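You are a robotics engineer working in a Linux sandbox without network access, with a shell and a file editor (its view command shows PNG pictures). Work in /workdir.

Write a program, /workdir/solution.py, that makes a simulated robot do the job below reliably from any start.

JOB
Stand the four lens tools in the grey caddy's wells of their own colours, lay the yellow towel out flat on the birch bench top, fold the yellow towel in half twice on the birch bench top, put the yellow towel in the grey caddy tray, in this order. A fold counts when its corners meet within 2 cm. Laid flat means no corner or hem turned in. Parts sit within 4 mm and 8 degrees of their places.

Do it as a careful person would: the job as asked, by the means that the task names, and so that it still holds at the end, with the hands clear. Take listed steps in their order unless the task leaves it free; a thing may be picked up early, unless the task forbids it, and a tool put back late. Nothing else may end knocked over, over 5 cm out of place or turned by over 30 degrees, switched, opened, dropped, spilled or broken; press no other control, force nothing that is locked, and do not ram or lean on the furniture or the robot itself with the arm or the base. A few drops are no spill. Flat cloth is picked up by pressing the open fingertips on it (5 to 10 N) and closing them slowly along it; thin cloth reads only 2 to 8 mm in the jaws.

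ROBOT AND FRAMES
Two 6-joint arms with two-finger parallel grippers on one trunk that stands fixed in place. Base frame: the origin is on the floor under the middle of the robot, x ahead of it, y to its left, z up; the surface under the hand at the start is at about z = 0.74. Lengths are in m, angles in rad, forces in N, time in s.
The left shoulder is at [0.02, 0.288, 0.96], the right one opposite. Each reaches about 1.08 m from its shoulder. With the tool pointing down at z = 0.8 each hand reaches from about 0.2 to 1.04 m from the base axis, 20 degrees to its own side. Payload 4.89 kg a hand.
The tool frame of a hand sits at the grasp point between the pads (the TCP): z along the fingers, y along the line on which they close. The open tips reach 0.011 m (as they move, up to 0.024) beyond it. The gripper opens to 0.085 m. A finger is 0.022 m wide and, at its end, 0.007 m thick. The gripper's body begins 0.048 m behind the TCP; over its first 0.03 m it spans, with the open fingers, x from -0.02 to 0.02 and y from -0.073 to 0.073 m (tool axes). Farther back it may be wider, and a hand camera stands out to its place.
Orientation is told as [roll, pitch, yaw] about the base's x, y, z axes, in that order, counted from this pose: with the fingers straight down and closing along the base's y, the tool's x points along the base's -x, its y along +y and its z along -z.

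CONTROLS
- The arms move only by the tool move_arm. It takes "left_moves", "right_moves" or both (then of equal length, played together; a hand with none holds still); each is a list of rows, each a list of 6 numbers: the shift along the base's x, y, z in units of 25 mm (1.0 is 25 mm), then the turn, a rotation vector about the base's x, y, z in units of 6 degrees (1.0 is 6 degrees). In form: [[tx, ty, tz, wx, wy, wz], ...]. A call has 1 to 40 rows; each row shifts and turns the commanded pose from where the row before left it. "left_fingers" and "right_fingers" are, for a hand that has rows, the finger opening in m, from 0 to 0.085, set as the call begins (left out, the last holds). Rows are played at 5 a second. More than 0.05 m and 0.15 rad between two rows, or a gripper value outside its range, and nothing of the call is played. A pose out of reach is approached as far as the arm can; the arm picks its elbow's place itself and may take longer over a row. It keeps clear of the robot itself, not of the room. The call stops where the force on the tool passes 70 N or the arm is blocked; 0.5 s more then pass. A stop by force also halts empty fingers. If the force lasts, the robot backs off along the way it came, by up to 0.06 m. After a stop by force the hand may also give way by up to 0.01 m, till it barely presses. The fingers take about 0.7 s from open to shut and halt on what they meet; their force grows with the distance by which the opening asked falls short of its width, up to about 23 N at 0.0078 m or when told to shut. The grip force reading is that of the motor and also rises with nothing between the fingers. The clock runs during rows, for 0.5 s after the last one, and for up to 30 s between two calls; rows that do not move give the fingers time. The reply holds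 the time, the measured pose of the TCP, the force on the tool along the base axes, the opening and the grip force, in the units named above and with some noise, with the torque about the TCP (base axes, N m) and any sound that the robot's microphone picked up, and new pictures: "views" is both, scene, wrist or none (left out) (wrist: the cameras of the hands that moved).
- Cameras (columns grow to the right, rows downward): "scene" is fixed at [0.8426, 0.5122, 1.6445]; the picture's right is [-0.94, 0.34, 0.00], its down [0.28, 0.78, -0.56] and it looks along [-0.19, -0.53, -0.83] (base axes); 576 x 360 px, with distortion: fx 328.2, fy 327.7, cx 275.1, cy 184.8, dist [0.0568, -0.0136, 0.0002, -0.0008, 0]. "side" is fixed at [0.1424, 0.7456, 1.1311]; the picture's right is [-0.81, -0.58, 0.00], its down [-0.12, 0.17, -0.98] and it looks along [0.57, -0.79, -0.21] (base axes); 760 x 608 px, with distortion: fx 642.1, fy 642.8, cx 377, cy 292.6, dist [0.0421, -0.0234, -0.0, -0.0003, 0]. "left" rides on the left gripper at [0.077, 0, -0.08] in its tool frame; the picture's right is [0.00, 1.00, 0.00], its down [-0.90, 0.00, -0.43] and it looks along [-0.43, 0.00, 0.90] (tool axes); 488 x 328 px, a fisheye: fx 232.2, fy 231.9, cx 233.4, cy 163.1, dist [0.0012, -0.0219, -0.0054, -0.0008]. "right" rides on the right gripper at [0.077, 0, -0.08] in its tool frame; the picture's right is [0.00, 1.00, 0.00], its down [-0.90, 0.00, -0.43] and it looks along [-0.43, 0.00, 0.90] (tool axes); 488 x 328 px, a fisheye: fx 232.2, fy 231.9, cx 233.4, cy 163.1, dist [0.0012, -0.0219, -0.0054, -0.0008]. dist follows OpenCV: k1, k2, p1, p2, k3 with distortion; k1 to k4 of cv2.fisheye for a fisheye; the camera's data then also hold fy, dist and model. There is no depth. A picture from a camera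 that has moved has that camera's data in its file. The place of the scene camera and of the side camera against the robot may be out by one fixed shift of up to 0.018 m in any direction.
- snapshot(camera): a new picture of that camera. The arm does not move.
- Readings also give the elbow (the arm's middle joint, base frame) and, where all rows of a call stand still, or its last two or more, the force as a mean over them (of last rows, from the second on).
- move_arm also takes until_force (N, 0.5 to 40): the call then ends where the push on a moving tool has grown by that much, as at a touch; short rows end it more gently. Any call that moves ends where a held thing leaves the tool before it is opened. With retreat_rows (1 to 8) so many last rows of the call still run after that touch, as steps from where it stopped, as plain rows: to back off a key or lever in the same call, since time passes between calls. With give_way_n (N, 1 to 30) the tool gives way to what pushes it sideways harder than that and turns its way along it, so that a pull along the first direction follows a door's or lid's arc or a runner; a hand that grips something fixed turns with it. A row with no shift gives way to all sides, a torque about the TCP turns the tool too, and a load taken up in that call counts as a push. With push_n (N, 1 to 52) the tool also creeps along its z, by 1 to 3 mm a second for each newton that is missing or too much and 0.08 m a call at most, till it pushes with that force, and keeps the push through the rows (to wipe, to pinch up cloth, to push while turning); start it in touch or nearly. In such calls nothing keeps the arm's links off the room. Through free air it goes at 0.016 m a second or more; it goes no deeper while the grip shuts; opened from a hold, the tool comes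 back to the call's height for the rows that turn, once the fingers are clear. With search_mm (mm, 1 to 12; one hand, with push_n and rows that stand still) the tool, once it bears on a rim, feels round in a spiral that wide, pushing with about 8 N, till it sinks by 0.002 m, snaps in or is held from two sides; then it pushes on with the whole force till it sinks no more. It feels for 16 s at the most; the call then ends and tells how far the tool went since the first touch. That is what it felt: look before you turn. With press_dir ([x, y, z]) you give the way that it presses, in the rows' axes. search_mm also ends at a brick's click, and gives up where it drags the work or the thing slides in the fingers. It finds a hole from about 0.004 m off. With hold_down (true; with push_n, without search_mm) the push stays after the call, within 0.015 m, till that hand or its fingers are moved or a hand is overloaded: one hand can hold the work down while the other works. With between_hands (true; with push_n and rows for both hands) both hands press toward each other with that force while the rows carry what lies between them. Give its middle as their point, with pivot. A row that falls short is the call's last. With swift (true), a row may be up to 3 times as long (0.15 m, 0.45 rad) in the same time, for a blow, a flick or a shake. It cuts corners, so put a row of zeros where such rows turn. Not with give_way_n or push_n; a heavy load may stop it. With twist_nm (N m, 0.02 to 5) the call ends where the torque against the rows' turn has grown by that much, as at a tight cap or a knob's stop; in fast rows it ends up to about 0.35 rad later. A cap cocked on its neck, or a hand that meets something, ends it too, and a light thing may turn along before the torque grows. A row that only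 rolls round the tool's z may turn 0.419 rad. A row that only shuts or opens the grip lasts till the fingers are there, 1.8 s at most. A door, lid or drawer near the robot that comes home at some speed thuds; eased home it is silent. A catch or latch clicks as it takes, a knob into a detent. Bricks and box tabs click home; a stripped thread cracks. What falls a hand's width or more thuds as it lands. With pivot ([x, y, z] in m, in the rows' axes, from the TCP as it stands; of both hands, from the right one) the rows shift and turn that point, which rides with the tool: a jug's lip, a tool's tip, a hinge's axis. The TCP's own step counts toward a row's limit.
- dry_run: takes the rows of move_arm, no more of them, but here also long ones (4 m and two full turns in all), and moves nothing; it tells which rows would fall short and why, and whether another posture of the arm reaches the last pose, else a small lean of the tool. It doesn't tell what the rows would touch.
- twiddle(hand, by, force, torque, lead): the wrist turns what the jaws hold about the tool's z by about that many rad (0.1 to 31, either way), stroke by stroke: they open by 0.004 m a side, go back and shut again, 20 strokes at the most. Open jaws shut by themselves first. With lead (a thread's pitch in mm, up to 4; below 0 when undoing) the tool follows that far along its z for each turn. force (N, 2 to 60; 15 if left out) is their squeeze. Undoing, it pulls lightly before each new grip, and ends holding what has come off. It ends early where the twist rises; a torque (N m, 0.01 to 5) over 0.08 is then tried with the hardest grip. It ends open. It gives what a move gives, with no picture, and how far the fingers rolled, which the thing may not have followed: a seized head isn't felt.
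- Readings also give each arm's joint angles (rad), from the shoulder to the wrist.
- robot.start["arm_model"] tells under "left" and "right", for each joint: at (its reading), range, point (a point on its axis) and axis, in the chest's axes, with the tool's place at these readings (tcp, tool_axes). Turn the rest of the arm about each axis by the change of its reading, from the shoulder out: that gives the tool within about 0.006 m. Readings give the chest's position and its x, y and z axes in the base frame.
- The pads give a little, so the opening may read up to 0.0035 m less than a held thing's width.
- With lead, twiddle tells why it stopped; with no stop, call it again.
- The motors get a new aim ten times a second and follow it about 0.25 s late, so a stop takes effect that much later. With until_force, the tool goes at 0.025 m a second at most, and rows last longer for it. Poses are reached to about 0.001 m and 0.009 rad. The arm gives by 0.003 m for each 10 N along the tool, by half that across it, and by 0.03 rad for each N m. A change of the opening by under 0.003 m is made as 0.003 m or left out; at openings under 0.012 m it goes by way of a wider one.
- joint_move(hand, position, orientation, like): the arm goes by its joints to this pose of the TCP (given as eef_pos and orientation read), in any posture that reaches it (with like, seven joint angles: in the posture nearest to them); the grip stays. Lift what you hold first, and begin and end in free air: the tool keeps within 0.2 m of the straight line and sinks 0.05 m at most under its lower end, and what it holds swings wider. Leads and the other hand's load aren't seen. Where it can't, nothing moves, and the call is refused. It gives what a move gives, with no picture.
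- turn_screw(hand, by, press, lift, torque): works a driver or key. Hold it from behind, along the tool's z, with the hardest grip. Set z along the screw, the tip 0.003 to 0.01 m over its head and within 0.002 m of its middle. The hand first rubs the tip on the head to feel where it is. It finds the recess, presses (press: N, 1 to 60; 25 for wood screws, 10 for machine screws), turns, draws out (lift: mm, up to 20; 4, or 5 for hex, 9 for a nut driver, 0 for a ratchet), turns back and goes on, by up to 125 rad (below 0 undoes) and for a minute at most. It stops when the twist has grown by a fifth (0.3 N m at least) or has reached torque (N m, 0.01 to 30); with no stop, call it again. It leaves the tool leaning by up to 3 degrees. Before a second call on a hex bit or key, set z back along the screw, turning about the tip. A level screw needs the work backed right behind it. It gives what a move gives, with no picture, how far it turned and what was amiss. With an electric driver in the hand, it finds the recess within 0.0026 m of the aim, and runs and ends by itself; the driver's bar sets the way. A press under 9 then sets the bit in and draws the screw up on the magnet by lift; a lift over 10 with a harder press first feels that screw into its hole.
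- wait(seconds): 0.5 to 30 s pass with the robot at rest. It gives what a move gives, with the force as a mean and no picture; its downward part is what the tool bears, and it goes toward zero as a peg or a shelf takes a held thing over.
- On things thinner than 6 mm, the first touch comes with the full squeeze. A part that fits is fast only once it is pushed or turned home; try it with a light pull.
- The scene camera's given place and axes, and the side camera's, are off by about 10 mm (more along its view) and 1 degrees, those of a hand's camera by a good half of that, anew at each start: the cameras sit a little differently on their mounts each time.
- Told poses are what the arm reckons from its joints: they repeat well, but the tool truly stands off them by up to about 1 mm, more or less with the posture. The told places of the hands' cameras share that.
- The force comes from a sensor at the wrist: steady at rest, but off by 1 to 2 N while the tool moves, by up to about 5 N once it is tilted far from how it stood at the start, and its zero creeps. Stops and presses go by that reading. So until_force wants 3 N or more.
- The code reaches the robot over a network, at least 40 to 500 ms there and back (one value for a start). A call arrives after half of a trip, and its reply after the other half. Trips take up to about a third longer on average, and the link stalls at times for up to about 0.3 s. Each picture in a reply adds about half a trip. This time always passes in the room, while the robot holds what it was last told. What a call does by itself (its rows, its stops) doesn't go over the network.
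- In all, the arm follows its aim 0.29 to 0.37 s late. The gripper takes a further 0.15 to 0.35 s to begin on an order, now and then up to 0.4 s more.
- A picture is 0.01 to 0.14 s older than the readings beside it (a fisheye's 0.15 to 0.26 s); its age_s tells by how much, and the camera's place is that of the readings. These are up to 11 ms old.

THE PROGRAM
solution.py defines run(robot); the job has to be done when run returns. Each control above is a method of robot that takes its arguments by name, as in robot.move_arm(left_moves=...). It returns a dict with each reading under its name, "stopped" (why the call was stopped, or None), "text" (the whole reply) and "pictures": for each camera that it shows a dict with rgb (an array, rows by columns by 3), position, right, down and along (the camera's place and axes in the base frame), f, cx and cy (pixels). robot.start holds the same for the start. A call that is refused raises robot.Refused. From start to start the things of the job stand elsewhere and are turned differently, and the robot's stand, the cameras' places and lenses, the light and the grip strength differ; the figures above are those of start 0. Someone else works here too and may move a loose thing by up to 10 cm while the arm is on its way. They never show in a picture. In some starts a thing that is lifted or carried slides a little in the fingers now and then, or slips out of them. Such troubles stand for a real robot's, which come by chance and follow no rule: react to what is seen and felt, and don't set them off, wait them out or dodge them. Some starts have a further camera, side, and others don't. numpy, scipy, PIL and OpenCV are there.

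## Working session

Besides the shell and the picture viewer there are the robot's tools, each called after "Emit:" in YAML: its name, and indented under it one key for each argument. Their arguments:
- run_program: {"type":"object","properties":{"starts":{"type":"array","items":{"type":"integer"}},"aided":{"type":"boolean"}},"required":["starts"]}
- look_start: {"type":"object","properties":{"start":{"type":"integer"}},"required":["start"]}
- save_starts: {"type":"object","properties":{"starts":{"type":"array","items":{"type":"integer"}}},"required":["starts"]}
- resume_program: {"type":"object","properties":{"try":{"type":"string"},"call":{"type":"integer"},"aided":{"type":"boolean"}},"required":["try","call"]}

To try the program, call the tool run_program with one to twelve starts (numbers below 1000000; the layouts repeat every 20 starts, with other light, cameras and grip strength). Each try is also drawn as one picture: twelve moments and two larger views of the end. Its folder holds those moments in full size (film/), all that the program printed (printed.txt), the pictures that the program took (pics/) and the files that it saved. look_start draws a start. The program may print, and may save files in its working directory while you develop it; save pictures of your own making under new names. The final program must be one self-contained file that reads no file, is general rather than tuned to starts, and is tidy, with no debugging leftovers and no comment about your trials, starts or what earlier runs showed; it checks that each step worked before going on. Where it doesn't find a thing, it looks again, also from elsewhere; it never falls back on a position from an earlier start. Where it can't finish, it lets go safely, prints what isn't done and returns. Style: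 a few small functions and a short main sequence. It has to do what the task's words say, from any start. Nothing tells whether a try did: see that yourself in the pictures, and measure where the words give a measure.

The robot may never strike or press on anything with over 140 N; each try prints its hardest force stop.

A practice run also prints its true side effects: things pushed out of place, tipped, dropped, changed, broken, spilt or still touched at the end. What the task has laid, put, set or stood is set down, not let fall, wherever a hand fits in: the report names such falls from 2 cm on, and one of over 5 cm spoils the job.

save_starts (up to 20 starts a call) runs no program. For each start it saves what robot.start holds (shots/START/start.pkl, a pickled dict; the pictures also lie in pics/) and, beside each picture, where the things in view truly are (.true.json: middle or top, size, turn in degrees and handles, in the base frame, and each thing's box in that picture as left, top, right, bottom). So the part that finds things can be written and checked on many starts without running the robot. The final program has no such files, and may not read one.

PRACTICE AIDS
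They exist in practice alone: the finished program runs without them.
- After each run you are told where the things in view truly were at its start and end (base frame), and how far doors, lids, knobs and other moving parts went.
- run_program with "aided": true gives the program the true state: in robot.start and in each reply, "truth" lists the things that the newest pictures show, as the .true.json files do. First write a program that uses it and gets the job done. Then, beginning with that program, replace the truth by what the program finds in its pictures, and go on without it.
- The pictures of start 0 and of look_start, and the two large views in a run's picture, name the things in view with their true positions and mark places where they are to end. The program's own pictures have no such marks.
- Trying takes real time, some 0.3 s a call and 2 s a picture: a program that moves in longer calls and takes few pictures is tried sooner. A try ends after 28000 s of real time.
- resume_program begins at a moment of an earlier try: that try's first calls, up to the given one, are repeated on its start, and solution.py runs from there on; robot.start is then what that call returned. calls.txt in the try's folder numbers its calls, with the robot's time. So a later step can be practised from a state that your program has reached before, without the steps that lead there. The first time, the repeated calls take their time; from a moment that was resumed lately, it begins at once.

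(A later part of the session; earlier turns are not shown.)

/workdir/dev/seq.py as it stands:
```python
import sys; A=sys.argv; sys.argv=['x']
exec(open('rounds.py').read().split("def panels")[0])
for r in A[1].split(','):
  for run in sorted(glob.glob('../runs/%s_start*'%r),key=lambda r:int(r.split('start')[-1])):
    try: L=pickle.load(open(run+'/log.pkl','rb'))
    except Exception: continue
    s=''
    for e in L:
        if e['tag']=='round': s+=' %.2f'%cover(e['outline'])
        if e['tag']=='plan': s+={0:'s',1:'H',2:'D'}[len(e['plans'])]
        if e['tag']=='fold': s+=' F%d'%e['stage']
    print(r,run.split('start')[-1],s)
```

Emit:
run_program:
  starts: [190,191,192,193,194,195,196,197,198,199,200,201]
  aided: true

```text
start 190: the program ran to its end; ended at 869 s after 384 calls; force stops 0; side effects: none; picture: runs/055_start190/film.png
truly, at the start (base frame, m): blue spray bottle middle [0.482, -0.062, 0.787], turned -42.0 degrees; red blower middle [0.511, -0.243, 0.796], turned -138.0 degrees; green swab tube middle [0.58, -0.303, 0.78], turned 119.0 degrees; orange brush middle [0.521, -0.114, 0.781], turned -93.0 degrees; yellow towel middle [0.641, 0.177, 0.757], its own corners [[0.675, 0.184, 0.741], [0.739, 0.126, 0.746], [0.539, 0.121, 0.741], [0.573, 0.253, 0.741]], 29% lying open; birch bench top top [0.803, 0.35, 0.74], turned -90.0 degrees; grey caddy tray top [0.745, -0.15, 0.744], turned -90.0 degrees; grey caddy middle [0.717, -0.15, 0.753], turned -90.0 degrees; teal t-shirt middle [0.692, 0.563, 0.784], its own corners (two of the hem, then the upper outer ends) [[0.598, 0.555, 0.743], [0.702, 0.581, 0.742], [0.611, 0.434, 0.752], [0.623, 0.622, 0.741]], the middle of its top edge [0.802, 0.531, 0.745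], 12% lying open
truly, at the end (base frame, m): blue spray bottle middle [0.604, -0.066, 0.791], turned -42.0 degrees; red blower middle [0.604, -0.125, 0.8], turned -94.0 degrees; green swab tube middle [0.603, -0.187, 0.784], turned 149.0 degrees; orange brush middle [0.603, -0.239, 0.785], turned -138.0 degrees; yellow towel middle [0.741, -0.15, 0.748], its own corners [[0.808, -0.074, 0.746], [0.806, -0.072, 0.747], [0.815, -0.072, 0.748], [0.814, -0.073, 0.752]], 26% lying open; birch bench top top [0.803, 0.35, 0.74], turned -90.0 degrees; grey caddy tray top [0.745, -0.15, 0.744], turned -90.0 degrees; teal t-shirt middle [0.692, 0.562, 0.783], its own corners (two of the hem, then the upper outer ends) [[0.598, 0.555, 0.743], [0.702, 0.581, 0.742], [0.625, 0.414, 0.743], [0.623, 0.622, 0.741]], the middle of its top edge [0.802, 0.531, 0.745], 12% lying open

start 191: the program ran to its end; ended at 1026 s after 388 calls; force stops 0; side effects: none; picture: runs/055_start191/film.png
truly, at the start (base frame, m): blue spray bottle middle [0.567, -0.275, 0.787], turned -147.0 degrees; red blower middle [0.552, -0.123, 0.796], turned -146.0 degrees; green swab tube middle [0.559, -0.367, 0.78], turned 118.0 degrees; orange brush middle [0.576, -0.215, 0.781], turned -69.0 degrees; yellow towel middle [0.66, 0.114, 0.758], its own corners [[0.68, 0.129, 0.741], [0.761, 0.083, 0.744], [0.555, 0.069, 0.741], [0.585, 0.177, 0.742]], 25% lying open; birch bench top top [0.852, 0.25, 0.74], turned -90.0 degrees; grey caddy tray top [0.795, -0.25, 0.744], turned -90.0 degrees; grey caddy middle [0.767, -0.25, 0.753], turned -90.0 degrees
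truly, at the end (base frame, m): blue spray bottle middle [0.654, -0.167, 0.791], turned -147.0 degrees; red blower middle [0.654, -0.226, 0.8], turned 170.0 degrees; green swab tube middle [0.654, -0.287, 0.784], turned 73.0 degrees; orange brush middle [0.656, -0.338, 0.785], turned -69.0 degrees; yellow towel middle [0.798, -0.267, 0.749], its own corners [[0.871, -0.19, 0.748], [0.869, -0.191, 0.754], [0.872, -0.193, 0.745], [0.87, -0.192, 0.746]], 26% lying open; birch bench top top [0.852, 0.25, 0.74], turned -90.0 degrees; grey caddy tray top [0.795, -0.25, 0.744], turned -90.0 degrees; teal t-shirt middle [0.742, 0.463, 0.784], its own corners (two of the hem, then the upper outer ends) [[0.648, 0.455, 0.743], [0.752, 0.481, 0.742], [0.664, 0.33, 0.749], [0.673, 0.522, 0.741]], the middle of its top edge [0.852, 0.431, 0.745], 12% lying open; folded teal t-shirt middle [0.734, 0.746, 0.769], turned -89.0 degrees; grey caddy middle [0.767, -0.25, 0.753], turned -90.0 degrees; folded teal t-shirt middle [0.751, 0.751, 0.749], turned -91.0 degrees

start 192: the program ran to its end; ended at 914 s after 382 calls; force stops 0; side effects: none; picture: runs/055_start192/film.png
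truly, at the start (base frame, m): blue spray bottle middle [0.636, -0.338, 0.787], turned -2.0 degrees; red blower middle [0.602, -0.072, 0.796], turned -89.0 degrees; green swab tube middle [0.633, -0.249, 0.78], turned -162.0 degrees; orange brush middle [0.624, -0.15, 0.781], turned -59.0 degrees; yellow towel middle [0.742, 0.198, 0.759], its own corners [[0.767, 0.215, 0.741], [0.849, 0.204, 0.758], [0.697, 0.101, 0.741], [0.665, 0.23, 0.742]], 24% lying open; birch bench top top [0.903, 0.3, 0.74], turned -90.0 degrees; grey caddy tray top [0.845, -0.2, 0.744], turned -90.0 degrees; grey caddy middle [0.817, -0.2, 0.753], turned -90.0 degrees
truly, at the end (base frame, m): blue spray bottle middle [0.704, -0.118, 0.791], turned -5.0 degrees; red blower middle [0.704, -0.178, 0.8], turned -42.0 degrees; green swab tube middle [0.705, -0.237, 0.784], turned 153.0 degrees; orange brush middle [0.704, -0.289, 0.785], turned -59.0 degrees; yellow towel middle [0.731, 0.18, 0.742], its own corners [[0.567, 0.028, 0.748], [0.867, 0.033, 0.741], [0.895, 0.33, 0.747], [0.582, 0.34, 0.75]], 100% lying open; birch bench top top [0.903, 0.3, 0.74], turned -90.0 degrees; grey caddy tray top [0.845, -0.2, 0.744], turned -90.0 degrees; teal t-shirt middle [0.792, 0.512, 0.783], its own corners (two of the hem, then the upper outer ends) [[0.698, 0.505, 0.743], [0.802, 0.531, 0.742], [0.714, 0.374, 0.751], [0.723, 0.572, 0.741]], the middle of its top edge [0.902, 0.481, 0.745], 12% lying open
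Not done: the towel (the towel could not be laid flat).

start 193: the program ran to its end; ended at 914 s after 327 calls; force stops 0; side effects: none; picture: runs/055_start193/film.png
truly, at the start (base frame, m): blue spray bottle middle [0.558, -0.304, 0.787], turned 125.0 degrees; red blower middle [0.545, 0.035, 0.796], turned 28.0 degrees; green swab tube middle [0.626, -0.359, 0.78], turned -171.0 degrees; orange brush middle [0.547, -0.11, 0.781], turned -106.0 degrees; yellow towel middle [0.677, 0.148, 0.76], its own corners [[0.706, 0.153, 0.741], [0.783, 0.115, 0.749], [0.581, 0.117, 0.741], [0.59, 0.189, 0.741]], 27% lying open; birch bench top top [0.853, 0.3, 0.74], turned -90.0 degrees; grey caddy tray top [0.795, -0.2, 0.744], turned -90.0 degrees; grey caddy middle [0.767, -0.2, 0.753], turned -90.0 degrees; teal t-shirt middle [0.742, 0.513, 0.784], its own corners (two of the hem, then the upper outer ends) [[0.648, 0.505, 0.743], [0.752, 0.531, 0.742], [0.661, 0.384, 0.752], [0.673, 0.572, 0.741]], the middle of its top edge [0.852, 0.481, 0.745], 12% lying open
truly, at the end (base frame, m): blue spray bottle middle [0.654, -0.116, 0.791], turned 125.0 degrees; red blower middle [0.654, -0.175, 0.8], turned -16.0 degrees; green swab tube middle [0.654, -0.235, 0.784], turned -126.0 degrees; orange brush middle [0.654, -0.287, 0.785], turned -90.0 degrees; yellow towel middle [0.636, 0.189, 0.743], its own corners [[0.785, 0.35, 0.741], [0.545, 0.302, 0.742], [0.525, 0.059, 0.78], [0.763, 0.051, 0.741]], 81% lying open; birch bench top top [0.853, 0.3, 0.74], turned -90.0 degrees; grey caddy tray top [0.795, -0.2, 0.744], turned -90.0 degrees; teal t-shirt middle [0.742, 0.513, 0.784], its own corners (two of the hem, then the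 upper outer ends) [[0.648, 0.505, 0.743], [0.752, 0.531, 0.742], [0.661, 0.384, 0.752], [0.673, 0.572, 0.741]], the middle of its top edge [0.852, 0.481, 0.745], 12% lying open
Not done: the towel (the towel could not be laid flat).

start 194: the program ran to its end; ended at 862 s after 386 calls; force stops 0; side effects: none; picture: runs/055_start194/film.png
truly, at the start (base frame, m): blue spray bottle middle [0.629, -0.335, 0.787], turned 26.0 degrees; red blower middle [0.588, -0.146, 0.796], turned -107.0 degrees; green swab tube middle [0.638, -0.419, 0.78], turned -53.0 degrees; orange brush middle [0.618, -0.242, 0.781], turned -84.0 degrees; yellow towel middle [0.813, -0.008, 0.758], its own corners [[0.84, 0.01, 0.741], [0.925, -0.009, 0.766], [0.756, -0.093, 0.741], [0.688, 0.023, 0.742]], 31% lying open; birch bench top top [0.902, 0.2, 0.74], turned -90.0 degrees; grey caddy tray top [0.845, -0.3, 0.744], turned -90.0 degrees; grey caddy middle [0.817, -0.3, 0.753], turned -90.0 degrees; teal t-shirt middle [0.792, 0.413, 0.784], its own corners (two of the hem, then the upper outer ends) [[0.698, 0.405, 0.743], [0.802, 0.431, 0.742], [0.711, 0.284, 0.752], [0.723, 0.472, 0.741]], the middle of its top edge [0.902, 0.381, 0.745], 12% lying open
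truly, at the end (base frame, m): blue spray bottle middle [0.703, -0.216, 0.791], turned 27.0 degrees; red blower middle [0.704, -0.275, 0.8], turned -151.0 degrees; green swab tube middle [0.705, -0.335, 0.784], turned -9.0 degrees; orange brush middle [0.705, -0.388, 0.785], turned -83.0 degrees; yellow towel middle [0.846, -0.315, 0.749], its own corners [[0.92, -0.243, 0.745], [0.921, -0.243, 0.747], [0.919, -0.246, 0.748], [0.919, -0.245, 0.75]], 25% lying open; birch bench top top [0.902, 0.2, 0.74], turned -90.0 degrees; grey caddy tray top [0.845, -0.3, 0.744], turned -90.0 degrees; teal t-shirt middle [0.781, 0.391, 0.775], its own corners (two of the hem, then the upper outer ends) [[0.697, 0.405, 0.742], [0.801, 0.428, 0.742], [0.663, 0.235, 0.749], [0.723, 0.472, 0.741]], the middle of its top edge [0.897, 0.362, 0.744], 15% lying open; folded teal t-shirt middle [0.784, 0.696, 0.769], turned -89.0 degrees; folded teal t-shirt middle [0.801, 0.701, 0.749], turned -91.0 degrees; grey caddy middle [0.816, -0.3, 0.753], turned -90.0 degrees

start 195: the program ran to its end; ended at 584 s after 225 calls; force stops 0; side effects: none; picture: runs/055_start195/film.png
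truly, at the start (base frame, m): blue spray bottle middle [0.539, 0.073, 0.787], turned 121.0 degrees; red blower middle [0.566, -0.055, 0.796], turned -99.0 degrees; green swab tube middle [0.547, -0.256, 0.78], turned -64.0 degrees; orange brush middle [0.588, -0.157, 0.781], turned -117.0 degrees; yellow towel middle [0.761, 0.135, 0.757], its own corners [[0.784, 0.139, 0.741], [0.867, 0.099, 0.743], [0.645, 0.084, 0.741], [0.645, 0.186, 0.742]], 29% lying open; birch bench top top [0.852, 0.35, 0.74], turned -90.0 degrees; grey caddy tray top [0.795, -0.15, 0.744], turned -90.0 degrees; grey caddy middle [0.767, -0.15, 0.753], turned -90.0 degrees; teal t-shirt middle [0.742, 0.563, 0.784], its own corners (two of the hem, then the upper outer ends) [[0.648, 0.555, 0.743], [0.752, 0.581, 0.742], [0.661, 0.434, 0.752], [0.673, 0.622, 0.741]], the middle of its top edge [0.852, 0.531, 0.745], 12% lying open
truly, at the end (base frame, m): blue spray bottle middle [0.654, -0.065, 0.791], turned 121.0 degrees; red blower middle [0.654, -0.125, 0.8], turned -145.0 degrees; green swab tube middle [0.654, -0.186, 0.784], turned -108.0 degrees; orange brush middle [0.653, -0.237, 0.785], turned -120.0 degrees; yellow towel middle [0.802, -0.151, 0.748], its own corners [[0.876, -0.075, 0.749], [0.877, -0.076, 0.748], [0.881, -0.078, 0.748], [0.884, -0.096, 0.745]], 26% lying open; birch bench top top [0.852, 0.35, 0.74], turned -90.0 degrees; grey caddy tray top [0.795, -0.15, 0.744], turned -90.0 degrees; teal t-shirt middle [0.742, 0.562, 0.784], its own corners (two of the hem, then the upper outer ends) [[0.648, 0.555, 0.743], [0.752, 0.581, 0.742], [0.671, 0.416, 0.747], [0.673, 0.622, 0.741]], the middle of its top edge [0.852, 0.531, 0.745], 12% lying open

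start 196: the program ran to its end; ended at 763 s after 317 calls; force stops 0; side effects: none; picture: runs/055_start196/film.png
truly, at the start (base frame, m): blue spray bottle middle [0.528, -0.285, 0.787], turned 103.0 degrees; red blower middle [0.563, -0.187, 0.796], turned -171.0 degrees; green swab tube middle [0.556, -0.424, 0.78], turned -49.0 degrees; orange brush middle [0.574, -0.279, 0.781], turned -81.0 degrees; yellow towel middle [0.747, 0.037, 0.758], its own corners [[0.779, 0.071, 0.741], [0.858, 0.046, 0.755], [0.679, -0.035, 0.741], [0.65, 0.106, 0.742]], 32% lying open; birch bench top top [0.852, 0.2, 0.74], turned -90.0 degrees; grey caddy tray top [0.795, -0.3, 0.744], turned -90.0 degrees; grey caddy middle [0.767, -0.3, 0.753], turned -90.0 degrees; teal t-shirt middle [0.742, 0.413, 0.784], its own corners (two of the hem, then the upper outer ends) [[0.648, 0.405, 0.743], [0.752, 0.431, 0.742], [0.661, 0.284, 0.752], [0.673, 0.472, 0.741]], the middle of its top edge [0.852, 0.381, 0.745], 12% lying open
truly, at the end (base frame, m): blue spray bottle middle [0.653, -0.215, 0.791], turned 103.0 degrees; red blower middle [0.654, -0.276, 0.8], turned 146.0 degrees; green swab tube middle [0.654, -0.335, 0.784], turned -4.0 degrees; orange brush middle [0.654, -0.387, 0.785], turned -81.0 degrees; yellow towel middle [0.798, -0.317, 0.748], its own corners [[0.875, -0.244, 0.749], [0.868, -0.245, 0.745], [0.87, -0.243, 0.746], [0.875, -0.244, 0.747]], 25% lying open; birch bench top top [0.852, 0.2, 0.74], turned -90.0 degrees; grey caddy tray top [0.795, -0.3, 0.744], turned -90.0 degrees; teal t-shirt middle [0.742, 0.413, 0.784], its own corners (two of the hem, then the upper outer ends) [[0.648, 0.405, 0.743], [0.752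, 0.431, 0.742], [0.663, 0.279, 0.752], [0.673, 0.472, 0.741]], the middle of its top edge [0.852, 0.381, 0.745], 12% lying open; folded teal t-shirt middle [0.734, 0.696, 0.769], turned -89.0 degrees; grey caddy middle [0.767, -0.3, 0.753], turned -90.0 degrees; folded teal t-shirt middle [0.751, 0.701, 0.749], turned -91.0 degrees

start 197: the program ran to its end; ended at 779 s after 332 calls; force stops 0; side effects: none; picture: runs/055_start197/film.png
truly, at the start (base frame, m): blue spray bottle middle [0.62, -0.241, 0.787], turned -90.0 degrees; red blower middle [0.626, -0.099, 0.796], turned -94.0 degrees; green swab tube middle [0.611, -0.304, 0.78], turned 60.0 degrees; orange brush middle [0.639, -0.165, 0.781], turned -110.0 degrees; yellow towel middle [0.707, 0.179, 0.757], its own corners [[0.732, 0.197, 0.741], [0.818, 0.189, 0.748], [0.632, 0.134, 0.741], [0.561, 0.206, 0.746]], 31% lying open; birch bench top top [0.902, 0.3, 0.74], turned -90.0 degrees; grey caddy tray top [0.845, -0.2, 0.744], turned -90.0 degrees; teal t-shirt middle [0.791, 0.513, 0.784], its own corners (two of the hem, then the upper outer ends) [[0.698, 0.505, 0.743], [0.802, 0.531, 0.742], [0.711, 0.384, 0.752], [0.723, 0.572, 0.741]], the middle of its top edge [0.902, 0.481, 0.745], 12% lying open; grey caddy middle [0.817, -0.2, 0.753], turned -90.0 degrees
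truly, at the end (base frame, m): blue spray bottle middle [0.704, -0.117, 0.791], turned -90.0 degrees; red blower middle [0.704, -0.177, 0.8], turned -53.0 degrees; green swab tube middle [0.705, -0.235, 0.784], turned 76.0 degrees; orange brush middle [0.703, -0.288, 0.785], turned -110.0 degrees; yellow towel middle [0.849, -0.222, 0.749], its own corners [[0.924, -0.157, 0.745], [0.925, -0.157, 0.746], [0.931, -0.159, 0.748], [0.927, -0.16, 0.75]], 26% lying open; birch bench top top [0.902, 0.3, 0.74], turned -90.0 degrees; grey caddy tray top [0.845, -0.2, 0.744], turned -90.0 degrees; teal t-shirt middle [0.792, 0.513, 0.784], its own corners (two of the hem, then the upper outer ends) [[0.698, 0.505, 0.743], [0.802, 0.531, 0.742], [0.711, 0.384, 0.752], [0.723, 0.572, 0.741]], the middle of its top edge [0.902, 0.481, 0.745], 12% lying open

start 198: the program ran to its end; ended at 931 s after 411 calls; force stops 0; side effects: none; picture: runs/055_start198/film.png
truly, at the start (base frame, m): blue spray bottle middle [0.447, -0.237, 0.787], turned 105.0 degrees; red blower middle [0.459, -0.072, 0.796], turned 54.0 degrees; green swab tube middle [0.541, -0.351, 0.78], turned -100.0 degrees; orange brush middle [0.473, -0.161, 0.781], turned -114.0 degrees; yellow towel middle [0.582, 0.198, 0.756], its own corners [[0.618, 0.196, 0.741], [0.672, 0.136, 0.745], [0.499, 0.2, 0.741], [0.46, 0.273, 0.741]], 32% lying open; birch bench top top [0.752, 0.3, 0.74], turned -90.0 degrees; grey caddy tray top [0.695, -0.2, 0.744], turned -90.0 degrees; teal t-shirt middle [0.641, 0.513, 0.784], its own corners (two of the hem, then the upper outer ends) [[0.548, 0.505, 0.743], [0.652, 0.531, 0.742], [0.561, 0.384, 0.752], [0.573, 0.572, 0.741]],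 the middle of its top edge [0.752, 0.481, 0.745], 12% lying open; grey caddy middle [0.667, -0.2, 0.753], turned -90.0 degrees
truly, at the end (base frame, m): blue spray bottle middle [0.555, -0.116, 0.791], turned 104.0 degrees; red blower middle [0.555, -0.176, 0.8], turned 98.0 degrees; green swab tube middle [0.554, -0.236, 0.784], turned -84.0 degrees; orange brush middle [0.555, -0.287, 0.785], turned -85.0 degrees; yellow towel middle [0.703, -0.212, 0.749], its own corners [[0.783, -0.143, 0.748], [0.78, -0.137, 0.754], [0.777, -0.147, 0.745], [0.775, -0.143, 0.745]], 26% lying open; birch bench top top [0.752, 0.3, 0.74], turned -90.0 degrees; grey caddy tray top [0.695, -0.2, 0.744], turned -90.0 degrees; teal t-shirt middle [0.642, 0.513, 0.784], its own corners (two of the hem, then the upper outer ends) [[0.548, 0.505, 0.743], [0.652, 0.531, 0.742], [0.564, 0.379, 0.751], [0.573, 0.572, 0.741]], the middle of its top edge [0.752, 0.481, 0.745], 12% lying open; folded teal t-shirt middle [0.633, 0.796, 0.769], turned -89.0 degrees; grey caddy middle [0.667, -0.2, 0.753], turned -90.0 degrees; folded teal t-shirt middle [0.65, 0.801, 0.749], turned -91.0 degrees

start 199: the program ran to its end; ended at 981 s after 370 calls; force stops 0; side effects: none; picture: runs/055_start199/film.png
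truly, at the start (base frame, m): blue spray bottle middle [0.574, -0.162, 0.787], turned -99.0 degrees; red blower middle [0.561, -0.027, 0.796], turned -90.0 degrees; green swab tube middle [0.59, -0.261, 0.78], turned -160.0 degrees; orange brush middle [0.593, -0.111, 0.781], turned -78.0 degrees; yellow towel middle [0.72, 0.178, 0.76], its own corners [[0.748, 0.201, 0.741], [0.843, 0.174, 0.76], [0.631, 0.149, 0.741], [0.636, 0.214, 0.741]], 27% lying open; birch bench top top [0.852, 0.35, 0.74], turned -90.0 degrees; grey caddy tray top [0.795, -0.15, 0.744], turned -90.0 degrees; grey caddy middle [0.767, -0.15, 0.753], turned -90.0 degrees
truly, at the end (base frame, m): blue spray bottle middle [0.654, -0.066, 0.791], turned -100.0 degrees; red blower middle [0.654, -0.126, 0.8], turned -134.0 degrees; green swab tube middle [0.654, -0.187, 0.784], turned 156.0 degrees; orange brush middle [0.654, -0.238, 0.785], turned -78.0 degrees; yellow towel middle [0.791, -0.148, 0.749], its own corners [[0.857, -0.06, 0.745], [0.869, -0.093, 0.745], [0.856, -0.063, 0.755], [0.858, -0.06, 0.747]], 26% lying open; birch bench top top [0.852, 0.35, 0.74], turned -90.0 degrees; grey caddy tray top [0.795, -0.15, 0.744], turned -90.0 degrees; teal t-shirt middle [0.742, 0.562, 0.784], its own corners (two of the hem, then the upper outer ends) [[0.648, 0.555, 0.743], [0.752, 0.581, 0.742], [0.669, 0.417, 0.748], [0.673, 0.622, 0.741]], the middle of its top edge [0.852, 0.531, 0.745], 12% lying open
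Not done: the towel (the towel could not be laid flat).

start 200: the program ran to its end; ended at 706 s after 300 calls; force stops 0; side effects: none; picture: runs/055_start200/film.png
truly, at the start (base frame, m): blue spray bottle middle [0.579, -0.444, 0.787], turned 146.0 degrees; red blower middle [0.56, -0.193, 0.796], turned 10.0 degrees; green swab tube middle [0.591, -0.332, 0.78], turned -180.0 degrees; orange brush middle [0.577, -0.288, 0.781], turned -118.0 degrees; yellow towel middle [0.748, 0.044, 0.758], its own corners [[0.78, 0.047, 0.741], [0.851, 0.005, 0.751], [0.65, 0.012, 0.741], [0.66, 0.116, 0.747]], 25% lying open; birch bench top top [0.852, 0.2, 0.74], turned -90.0 degrees; grey caddy tray top [0.795, -0.3, 0.744], turned -90.0 degrees; grey caddy middle [0.767, -0.3, 0.753], turned -90.0 degrees; teal t-shirt middle [0.742, 0.413, 0.784], its own corners (two of the hem, then the upper outer ends) [[0.648, 0.405, 0.743], [0.752, 0.431, 0.742], [0.661, 0.284, 0.752], [0.673, 0.472, 0.741]], the middle of its top edge [0.852, 0.381, 0.745], 12% lying open
truly, at the end (base frame, m): blue spray bottle middle [0.653, -0.217, 0.791], turned 146.0 degrees; red blower middle [0.654, -0.277, 0.8], turned 55.0 degrees; green swab tube middle [0.655, -0.336, 0.784], turned 136.0 degrees; orange brush middle [0.654, -0.387, 0.785], turned -117.0 degrees; yellow towel middle [0.801, -0.317, 0.749], its own corners [[0.878, -0.25, 0.745], [0.876, -0.245, 0.752], [0.877, -0.243, 0.748], [0.878, -0.248, 0.747]], 24% lying open; birch bench top top [0.852, 0.2, 0.74], turned -90.0 degrees; grey caddy tray top [0.795, -0.3, 0.744], turned -90.0 degrees; teal t-shirt middle [0.742, 0.413, 0.784], its own corners (two of the hem, then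 the upper outer ends) [[0.648, 0.405, 0.743], [0.752, 0.431, 0.742], [0.665, 0.277, 0.751], [0.673, 0.472, 0.741]], the middle of its top edge [0.852, 0.381, 0.745], 12% lying open; folded teal t-shirt middle [0.733, 0.696, 0.769], turned -89.0 degrees; grey caddy middle [0.767, -0.3, 0.753], turned -90.0 degrees; folded teal t-shirt middle [0.75, 0.701, 0.749], turned -91.0 degrees

start 201: the program ran to its end; ended at 941 s after 391 calls; force stops 0; side effects: none; picture: runs/055_start201/film.png
truly, at the start (base frame, m): blue spray bottle middle [0.624, -0.303, 0.787], turned -115.0 degrees; red blower middle [0.62, -0.122, 0.796], turned -154.0 degrees; green swab tube middle [0.623, -0.372, 0.78], turned -126.0 degrees; orange brush middle [0.64, -0.254, 0.781], turned -79.0 degrees; yellow towel middle [0.816, 0.103, 0.758], its own corners [[0.836, 0.12, 0.744], [0.92, 0.11, 0.75], [0.759, 0.018, 0.741], [0.718, 0.115, 0.741]], 26% lying open; birch bench top top [0.902, 0.25, 0.74], turned -90.0 degrees; grey caddy tray top [0.845, -0.25, 0.744], turned -90.0 degrees; grey caddy middle [0.817, -0.25, 0.753], turned -90.0 degrees; teal t-shirt middle [0.792, 0.463, 0.784], its own corners (two of the hem, then the upper outer ends) [[0.698, 0.455, 0.743], [0.802, 0.481, 0.742], [0.711, 0.334, 0.752], [0.723, 0.522, 0.741]], the middle of its top edge [0.902, 0.431, 0.745], 12% lying open
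truly, at the end (base frame, m): blue spray bottle middle [0.705, -0.166, 0.791], turned -115.0 degrees; red blower middle [0.705, -0.225, 0.8], turned 161.0 degrees; green swab tube middle [0.705, -0.286, 0.784], turned -126.0 degrees; orange brush middle [0.704, -0.339, 0.785], turned -79.0 degrees; yellow towel middle [0.692, 0.12, 0.748], its own corners [[0.692, -0.008, 0.78], [0.739, 0.25, 0.745], [0.738, 0.283, 0.743], [0.785, 0.003, 0.758]], 39% lying open; birch bench top top [0.902, 0.25, 0.74], turned -90.0 degrees; grey caddy tray top [0.845, -0.25, 0.744], turned -90.0 degrees; teal t-shirt middle [0.792, 0.463, 0.784], its own corners (two of the hem, then the upper outer ends) [[0.698, 0.455, 0.743], [0.802, 0.481, 0.742], [0.716, 0.323, 0.75], [0.723, 0.522, 0.741]], the middle of its top edge [0.902, 0.431, 0.745], 12% lying open
Not done: the towel (the towel could not be laid flat).
```

```bash
cd /workdir/dev; python3 seq.py 055; for d in ../runs/055_*; do echo "== $d"; grep "^FOLD\|FORCED\|REPORT slant\|GIVEUP\|Traceback" $d/dbg.txt | sed 's/0\.\([0-9]\{3\}\)[0-9]/.\1/g; s/\[0\] {.*//' | cut -c1-150; grep clings $d/dbg.txt | awk '$3>0.1' | head -3; done
```

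```text
055 190  0.28D 0.51D 0.64D 0.85ss 1.03s 1.03s F1 F2 F2 F3 F3 0.26H 0.27H 0.17H 0.20D 0.74ss 0.75D 0.84ss 1.02s 1.03s F1 F2 F2 F3 F3
055 191  0.24D 0.61D 0.55D 0.85ss 1.01s F1 F2 F2 F3 F3 0.26H 0.19H 0.15H 0.13H 0.13H 0.24D 0.38D 0.44D 0.76ss 1.00s F1 F2 F2 F3 F3
055 192  0.24D 0.35D 0.63D 0.86ss 1.02s F1 F2 F2 F3 F3 0.25H 0.23D 0.41D 0.68D 0.70D 0.74ss 1.00s 1.00s F1 0.48H 0.25D 0.29D 0.54D 0.87ss 1.01s
055 193  0.26D 0.63D 0.73ss 0.97s 1.00D 0.24D 0.70D 0.80ss 1.00s 1.01D 0.86ss 1.01s 1.02D 0.84ss 1.01s 1.02D 0.84ss 1.01s 1.02D
055 194  0.31D 0.67D 0.82ss 1.02s F1 F2 F2 F3 F3 0.23H 0.21H 0.26D 0.33D 0.31D 0.30D 0.56D 0.43D 0.77ss 1.01s 1.01s F1 F2 F2 F3 F3
055 195  0.28D 0.60D 0.70D 0.77ss 0.92D 0.81ss 0.95ss 1.02s F1 F2 F2 F3 F3
055 196  0.31D 0.65D 0.79ss 1.01s 1.01s F1 F2 F2 F3 F3 0.26H 0.29D 0.63D 0.87ss 1.02s 1.02s F1 F2 F2 F3 F3
055 197  0.30D 0.55D 0.80ss 1.01s 1.01s F1 F2 F2 F3 F3 0.26H 0.20H 0.41D 0.52D 0.76ss 1.01s 1.01s F1 F2 F2 F3 F3
055 198  0.31D 0.40D 0.31D 0.22D 0.26D 0.27D 0.43D 0.31D 0.30D 0.29D 0.22D 0.21D 0.28D 0.72ss 0.97s 0.97ss 0.98s 0.97D 0.77ss 0.99s 1.00s F1 F2 F2 F3 F3
055 199  0.26D 0.62D 0.74ss 0.75D 0.83ss 1.01s F1 F2 F2 F3 F3 0.26H 0.21D 0.35D 0.44D 0.29D 0.45D 0.84ss 1.01s F1 F2 F2 F3
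055 200  0.25D 0.29D 0.75ss 0.97s 1.01s F1 F2 F2 F3 0.24H 0.28D 0.50D 0.79ss 1.02s F1 F2 F2 F3 F3
055 201  0.25D 0.59D 0.82ss 1.00s 1.00D 0.28D 0.24D 0.69D 0.66D 0.70D 0.65D 0.56D 0.81ss 1.00s 1.00D 0.87ss 1.00s F1 F2 F2 F3 0.26H 0.21D 0.21D
== ../runs/055_start190
FOLD1 [.161, .322, .160, .315] [.005, .002, .002, .003] ('TRUE', [3, 22], 0.751) 
REPORT slant 35
FOLD2 [.161, .164, .162, .161] [0.005, .002, .003, .002] ('TRUE', [2, 9, 10, 10, 15, 17], 0.759) 
FOLD2 [0.162, .163, .162, .161] [.005, .002, .002, .002] ('TRUE', [2, 9, 10, 10, 15, 17], 0.759) 
REPORT slant 42
FOLD2 [.157, .157, .151, 0.157] [.007, 0.001, .003, .005] ('TRUE', [3, 6, 7, 10, 13, 17], 0.765) 
FORCED REDO
FOLD1 [.160, .320, .160, .315] [.002, .001, .002, .005] ('TRUE', [7, 19], 0.753) 
REPORT slant 35
FOLD2 [.169, .161, .161, .160] [.012, .003, .002, 0.002] ('TRUE', [5, 13, 18, 20, 25, 27], 0.759) 
FOLD2 [.169, .161, 0.161, .159] [.012, .003, 0.002, .001] ('TRUE', [5, 13, 18, 20, 25, 27], 0.759) 
REPORT slant 46
FOLD2 [.161, 0.16, .159, .162] [.002, .006, .001, .007] ('TRUE', [4, 6, 7, 8, 8, 9], 0.761) 
   clings right 0.430400013923645
== ../runs/055_start191
FOLD1 [.159, .316, 0.159, .314] [.002, .001, .003, .005] ('TRUE', [9, 14], 0.753) 
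REPORT slant 50
FOLD2 [.157, .159, .162, 0.159] [.003, .002, .001, .002] ('TRUE', [7, 9, 12, 15, 16, 21], 0.763) 
FOLD2 [.157, .157, .161, .161] [.003, .001, .001, .002] ('TRUE', [4, 7, 9, 10, 16, 17], 0.763) 
REPORT slant 58
FOLD2 [.157, .157, .153, .157] [.002, .002, .000, 0.003] ('TRUE', [2, 4, 5, 5, 7, 8], 0.765) 
FORCED REDO
FOLD1 [.157, .314, .156, .312] [.003, .000, .001, 0.004] ('TRUE', [11, 20], 0.755) 
REPORT slant 50
FOLD2 [.159, 0.162, .161, .159] [.001, 0.002, 0.004, .002] ('TRUE', [2, 7, 7, 12, 14, 17], 0.759) 
FOLD2 [.159, .162, .161, .159] [.002, .002, .004, .003] ('TRUE', [3, 7, 7, 9, 11, 15], 0.759) 
REPORT slant 58
FOLD2 [0.158, .159, .151, .154] [.002, 0.003, .000, 0.003] ('TRUE', [3, 4, 6, 6, 7, 9], 0.766) 
== ../runs/055_start192
FOLD1 [.162, .315, .156, .319] [0.005, .001, .009, .007] ('TRUE', [7, 8], 0.759) 
REPORT slant 50
FOLD2 [.160, .162, .160, .158] [.004, .005, .000, .001] ('TRUE', [3, 4, 6, 8, 9, 11], 0.758) 
FOLD2 [.160, .163, 0.161, .158] [.003, .005, .001, .002] ('TRUE', [3, 3, 7, 8, 10, 11], 0.758) 
REPORT slant 58
FOLD2 [.154, .161, .152, .156] [.001, .001, .000, .001] ('TRUE', [2, 3, 4, 5, 5, 6], 0.766) 
FORCED REDO
FOLD1 [0.132, .311, .165, .318] [.006, .000, .009, .006] ('TRUE', [10, 11], 0.77) 
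GIVEUP the towel could not be laid flat
== ../runs/055_start193
GIVEUP the towel could not be laid flat
== ../runs/055_start194
FOLD1 [.158, .315, .160, .317] [.002, .002, .000, .005] ('TRUE', [7, 9], 0.753) 
REPORT slant 50
FOLD2 [.159, .162, .161, .161] [.004, .003, .001, .002] ('TRUE', [2, 5, 15, 15, 17, 17], 0.759) 
FOLD2 [0.159, .163, .161, 0.161] [.004, .003, 0.002, .002] ('TRUE', [2, 5, 15, 15, 17, 17], 0.759) 
REPORT slant 58
FOLD2 [.153, .158, .143, .157] [.003, 0.002, .001, .002] ('TRUE', [3, 4, 4, 5, 6, 7], 0.769) 
FORCED REDO
FOLD1 [.157, .313, .157, .323] [.005, .001, .001, .007] ('TRUE', [13, 15], 0.756) 
REPORT slant 50
FOLD2 [0.16, .163, .161, .161] [.004, .002, .004, .001] ('TRUE', [4, 7, 8, 9, 10, 13], 0.758) 
FOLD2 [.159, .163, .161, .160] [.004, .003, 0.004, .002] ('TRUE', [5, 7, 8, 9, 11, 13], 0.758) 
REPORT slant 58
FOLD2 [.152, .159, 0.157, .157] [.003, .001, .002, .003] ('TRUE', [2, 2, 4, 4, 4, 6], 0.767) 
== ../runs/055_start195
FOLD1 [.159, .320, 0.159, .310] [.002, .000, .005, .005] ('TRUE', [5, 6], 0.752) 
REPORT slant 50
FOLD2 [.161, .162, .160, .161] [.002, 0.004, .001, .003] ('TRUE', [2, 4, 10, 10, 10, 11], 0.76) 
FOLD2 [.161, .162, .160, .160] [.001, .003, .001, 0.003] ('TRUE', [2, 4, 10, 10, 10, 10], 0.76) 
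REPORT slant 58
FOLD2 [.160, .149, .158, .163] [.007, .001, .004, .002] ('TRUE', [3, 4, 7, 21, 24, 27], 0.772) 
== ../runs/055_start196
FOLD1 [.161, .308, .156, .322] [.002, .001, .002, .010] ('TRUE', [5, 11], 0.759) 
REPORT slant 50
FOLD2 [.162, .160, .159, .163] [.005, .003, 0.001, .002] ('TRUE', [5, 5, 20, 20, 22, 22], 0.757) 
FOLD2 [.162, .159, .159, .163] [.005, .003, .001, 0.003] ('TRUE', [5, 5, 20, 20, 22, 22], 0.757) 
REPORT slant 58
FOLD2 [.160, .152, .154, .160] [.005, .002, .001, .001] ('TRUE', [5, 5, 12, 15, 15, 18], 0.763) 
FORCED REDO
FOLD1 [0.158, .313, .160, .319] [.001, .002, .004, .013] ('TRUE', [5, 10], 0.753) 
REPORT slant 50
FOLD2 [.160, 0.164, .161, .161] [.004, .003, .001, .001] ('TRUE', [2, 4, 17, 18, 19, 20], 0.758) 
FOLD2 [.160, .163, .161, .161] [.005, .003, .001, .001] ('TRUE', [1, 4, 17, 18, 19, 20], 0.758) 
REPORT slant 58
FOLD2 [0.156, .158, .151, .160] [.002, .003, .001, .003] ('TRUE', [3, 4, 6, 7, 7, 9], 0.766) 
== ../runs/055_start197
FOLD1 [.157, 0.319, .158, .310] [.008, .002, .002, .005] ('TRUE', [2, 12], 0.755) 
REPORT slant 50
FOLD2 [.159, .161, .161, .163] [.004, .002, .001, .003] ('TRUE', [2, 4, 12, 13, 15, 16], 0.759) 
FOLD2 [0.159, .161, .161, .162] [.004, .003, .000, .003] ('TRUE', [2, 4, 12, 13, 15, 16], 0.759) 
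REPORT slant 58
FOLD2 [.152, .158, .151, .156] [.002, .001, .000, .002] ('TRUE', [2, 4, 6, 7, 9, 10], 0.767) 
FORCED REDO
FOLD1 [.160, .318, .158, .312] [.001, .001, 0.001, .005] ('TRUE', [5, 10], 0.754) 
REPORT slant 50
FOLD2 [.162, .163, .160, 0.159] [.006, .001, 0.003, .001] ('TRUE', [4, 8, 15, 15, 20, 21], 0.76) 
FOLD2 [.162, .163, .160, .158] [.006, .001, .003, .001] ('TRUE', [4, 8, 15, 15, 20, 21], 0.76) 
REPORT slant 58
FOLD2 [.155, .156, .160, .162] [.004, .001, .001, .009] ('TRUE', [5, 5, 6, 6, 6, 8], 0.764) 
== ../runs/055_start198
FOLD1 [.158, .320, 0.158, .312] [.003, .001, .003, .001] ('TRUE', [9, 22], 0.753) 
REPORT slant 35
FOLD2 [.162, 0.16, .159, .164] [.007, .002, .003, .003] ('TRUE', [2, 12, 12, 17, 24, 25], 0.761) 
FOLD2 [.162, .159, .159, .164] [.007, .002, .003, .003] ('TRUE', [1, 12, 12, 14, 22, 23], 0.76) 
REPORT slant 35
FOLD2 [.157, .155, 0.16, .160] [.004, .000, 0.001, .008] ('TRUE', [7, 9, 9, 9, 12, 16], 0.765) 
== ../runs/055_start199
FOLD1 [.159, .318, .158, .313] [.002, .001, .002, .004] ('TRUE', [12, 15], 0.753) 
REPORT slant 50
FOLD2 [.159, .162, .162, .162] [.004, .003, 0.001, .001] ('TRUE', [2, 5, 10, 12, 14, 15], 0.759) 
FOLD2 [.159, .162, .162, .162] [.004, .003, .001, .001] ('TRUE', [2, 5, 10, 11, 14, 15], 0.759) 
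REPORT slant 58
FOLD2 [.159, .151, .158, .159] [0.005, 0.001, .002, .004] ('TRUE', [2, 3, 4, 19, 21, 21], 0.761) 
FORCED REDO
FOLD1 [.158, .315, .156, .318] [.009, .005, .000, .003] ('TRUE', [12, 18], 0.758) 
REPORT slant 50
FOLD2 [.162, 0.159, .160, 0.162] [.002, .002, .003, .005] ('TRUE', [7, 8, 9, 9, 9, 9], 0.763) 
FOLD2 [.162, .158, .160, 0.162] [.002, .002, .003, .005] ('TRUE', [7, 8, 8, 8, 8, 9], 0.763) 
REPORT slant 58
FOLD2 [.167, .157, .157, .157] [0.006, .011, .000, .009] ('TRUE', [2, 9, 10, 34, 35, 35], 0.771) 
GIVEUP the towel could not be laid flat
   clings right 0.5849000215530396
== ../runs/055_start200
FOLD1 [.158, .311, .157, .315] [.001, .000, .005, .005] ('TRUE', [10, 16], 0.755) 
REPORT slant 50
FOLD2 [.159, .163, .161, .162] [.001, .002, .002, .002] ('TRUE', [4, 7, 8, 9, 10, 13], 0.756) 
FOLD2 [.159, .163, 0.161, .162] [.001, .002, .002, .003] ('TRUE', [4, 7, 8, 9, 10, 13], 0.756) 
REPORT slant 58
FOLD2 [0.153, .156, .140, 0.158] [.003, .001, .002, .001] ('TRUE', [4, 4, 7, 7, 9, 10], 0.774) 
FOLD1 [.158, .311, .159, .314] [.002, .003, .002, .006] ('TRUE', [4, 10], 0.749) 
REPORT slant 50
FOLD2 [0.158, .159, .163, .161] [.002, .001, .003, .003] ('TRUE', [3, 3, 3, 6, 7, 8], 0.758) 
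FOLD2 [.158, .159, .162, .161] [0.004, .001, .003, .002] ('TRUE', [2, 3, 3, 6, 6, 7], 0.758) 
REPORT slant 58
FOLD2 [.154, .159, .151, .156] [.001, .002, .001, 0.002] ('TRUE', [3, 4, 5, 7, 7, 9], 0.768) 
== ../runs/055_start201
FOLD1 [.156, .319, .159, .310] [.000, 0.002, .004, 0.009] ('TRUE', [8, 12], 0.755) 
REPORT slant 50
FOLD2 [0.157, .159, .161, 0.153] [.003, 0.002, 0.005, .001] ('TRUE', [6, 9, 10, 11, 14, 15], 0.765) 
FOLD2 [.157, .159, .162, .153] [.003, .002, .004, .001] ('TRUE', [5, 6, 7, 8, 11, 11], 0.765) 
REPORT slant 58
FOLD2 [.168, .159, .145, .156] [.002, .009, .000, .002] ('TRUE', [4, 9, 11, 21, 27, 29], 0.777) 
GIVEUP the towel could not be laid flat
```

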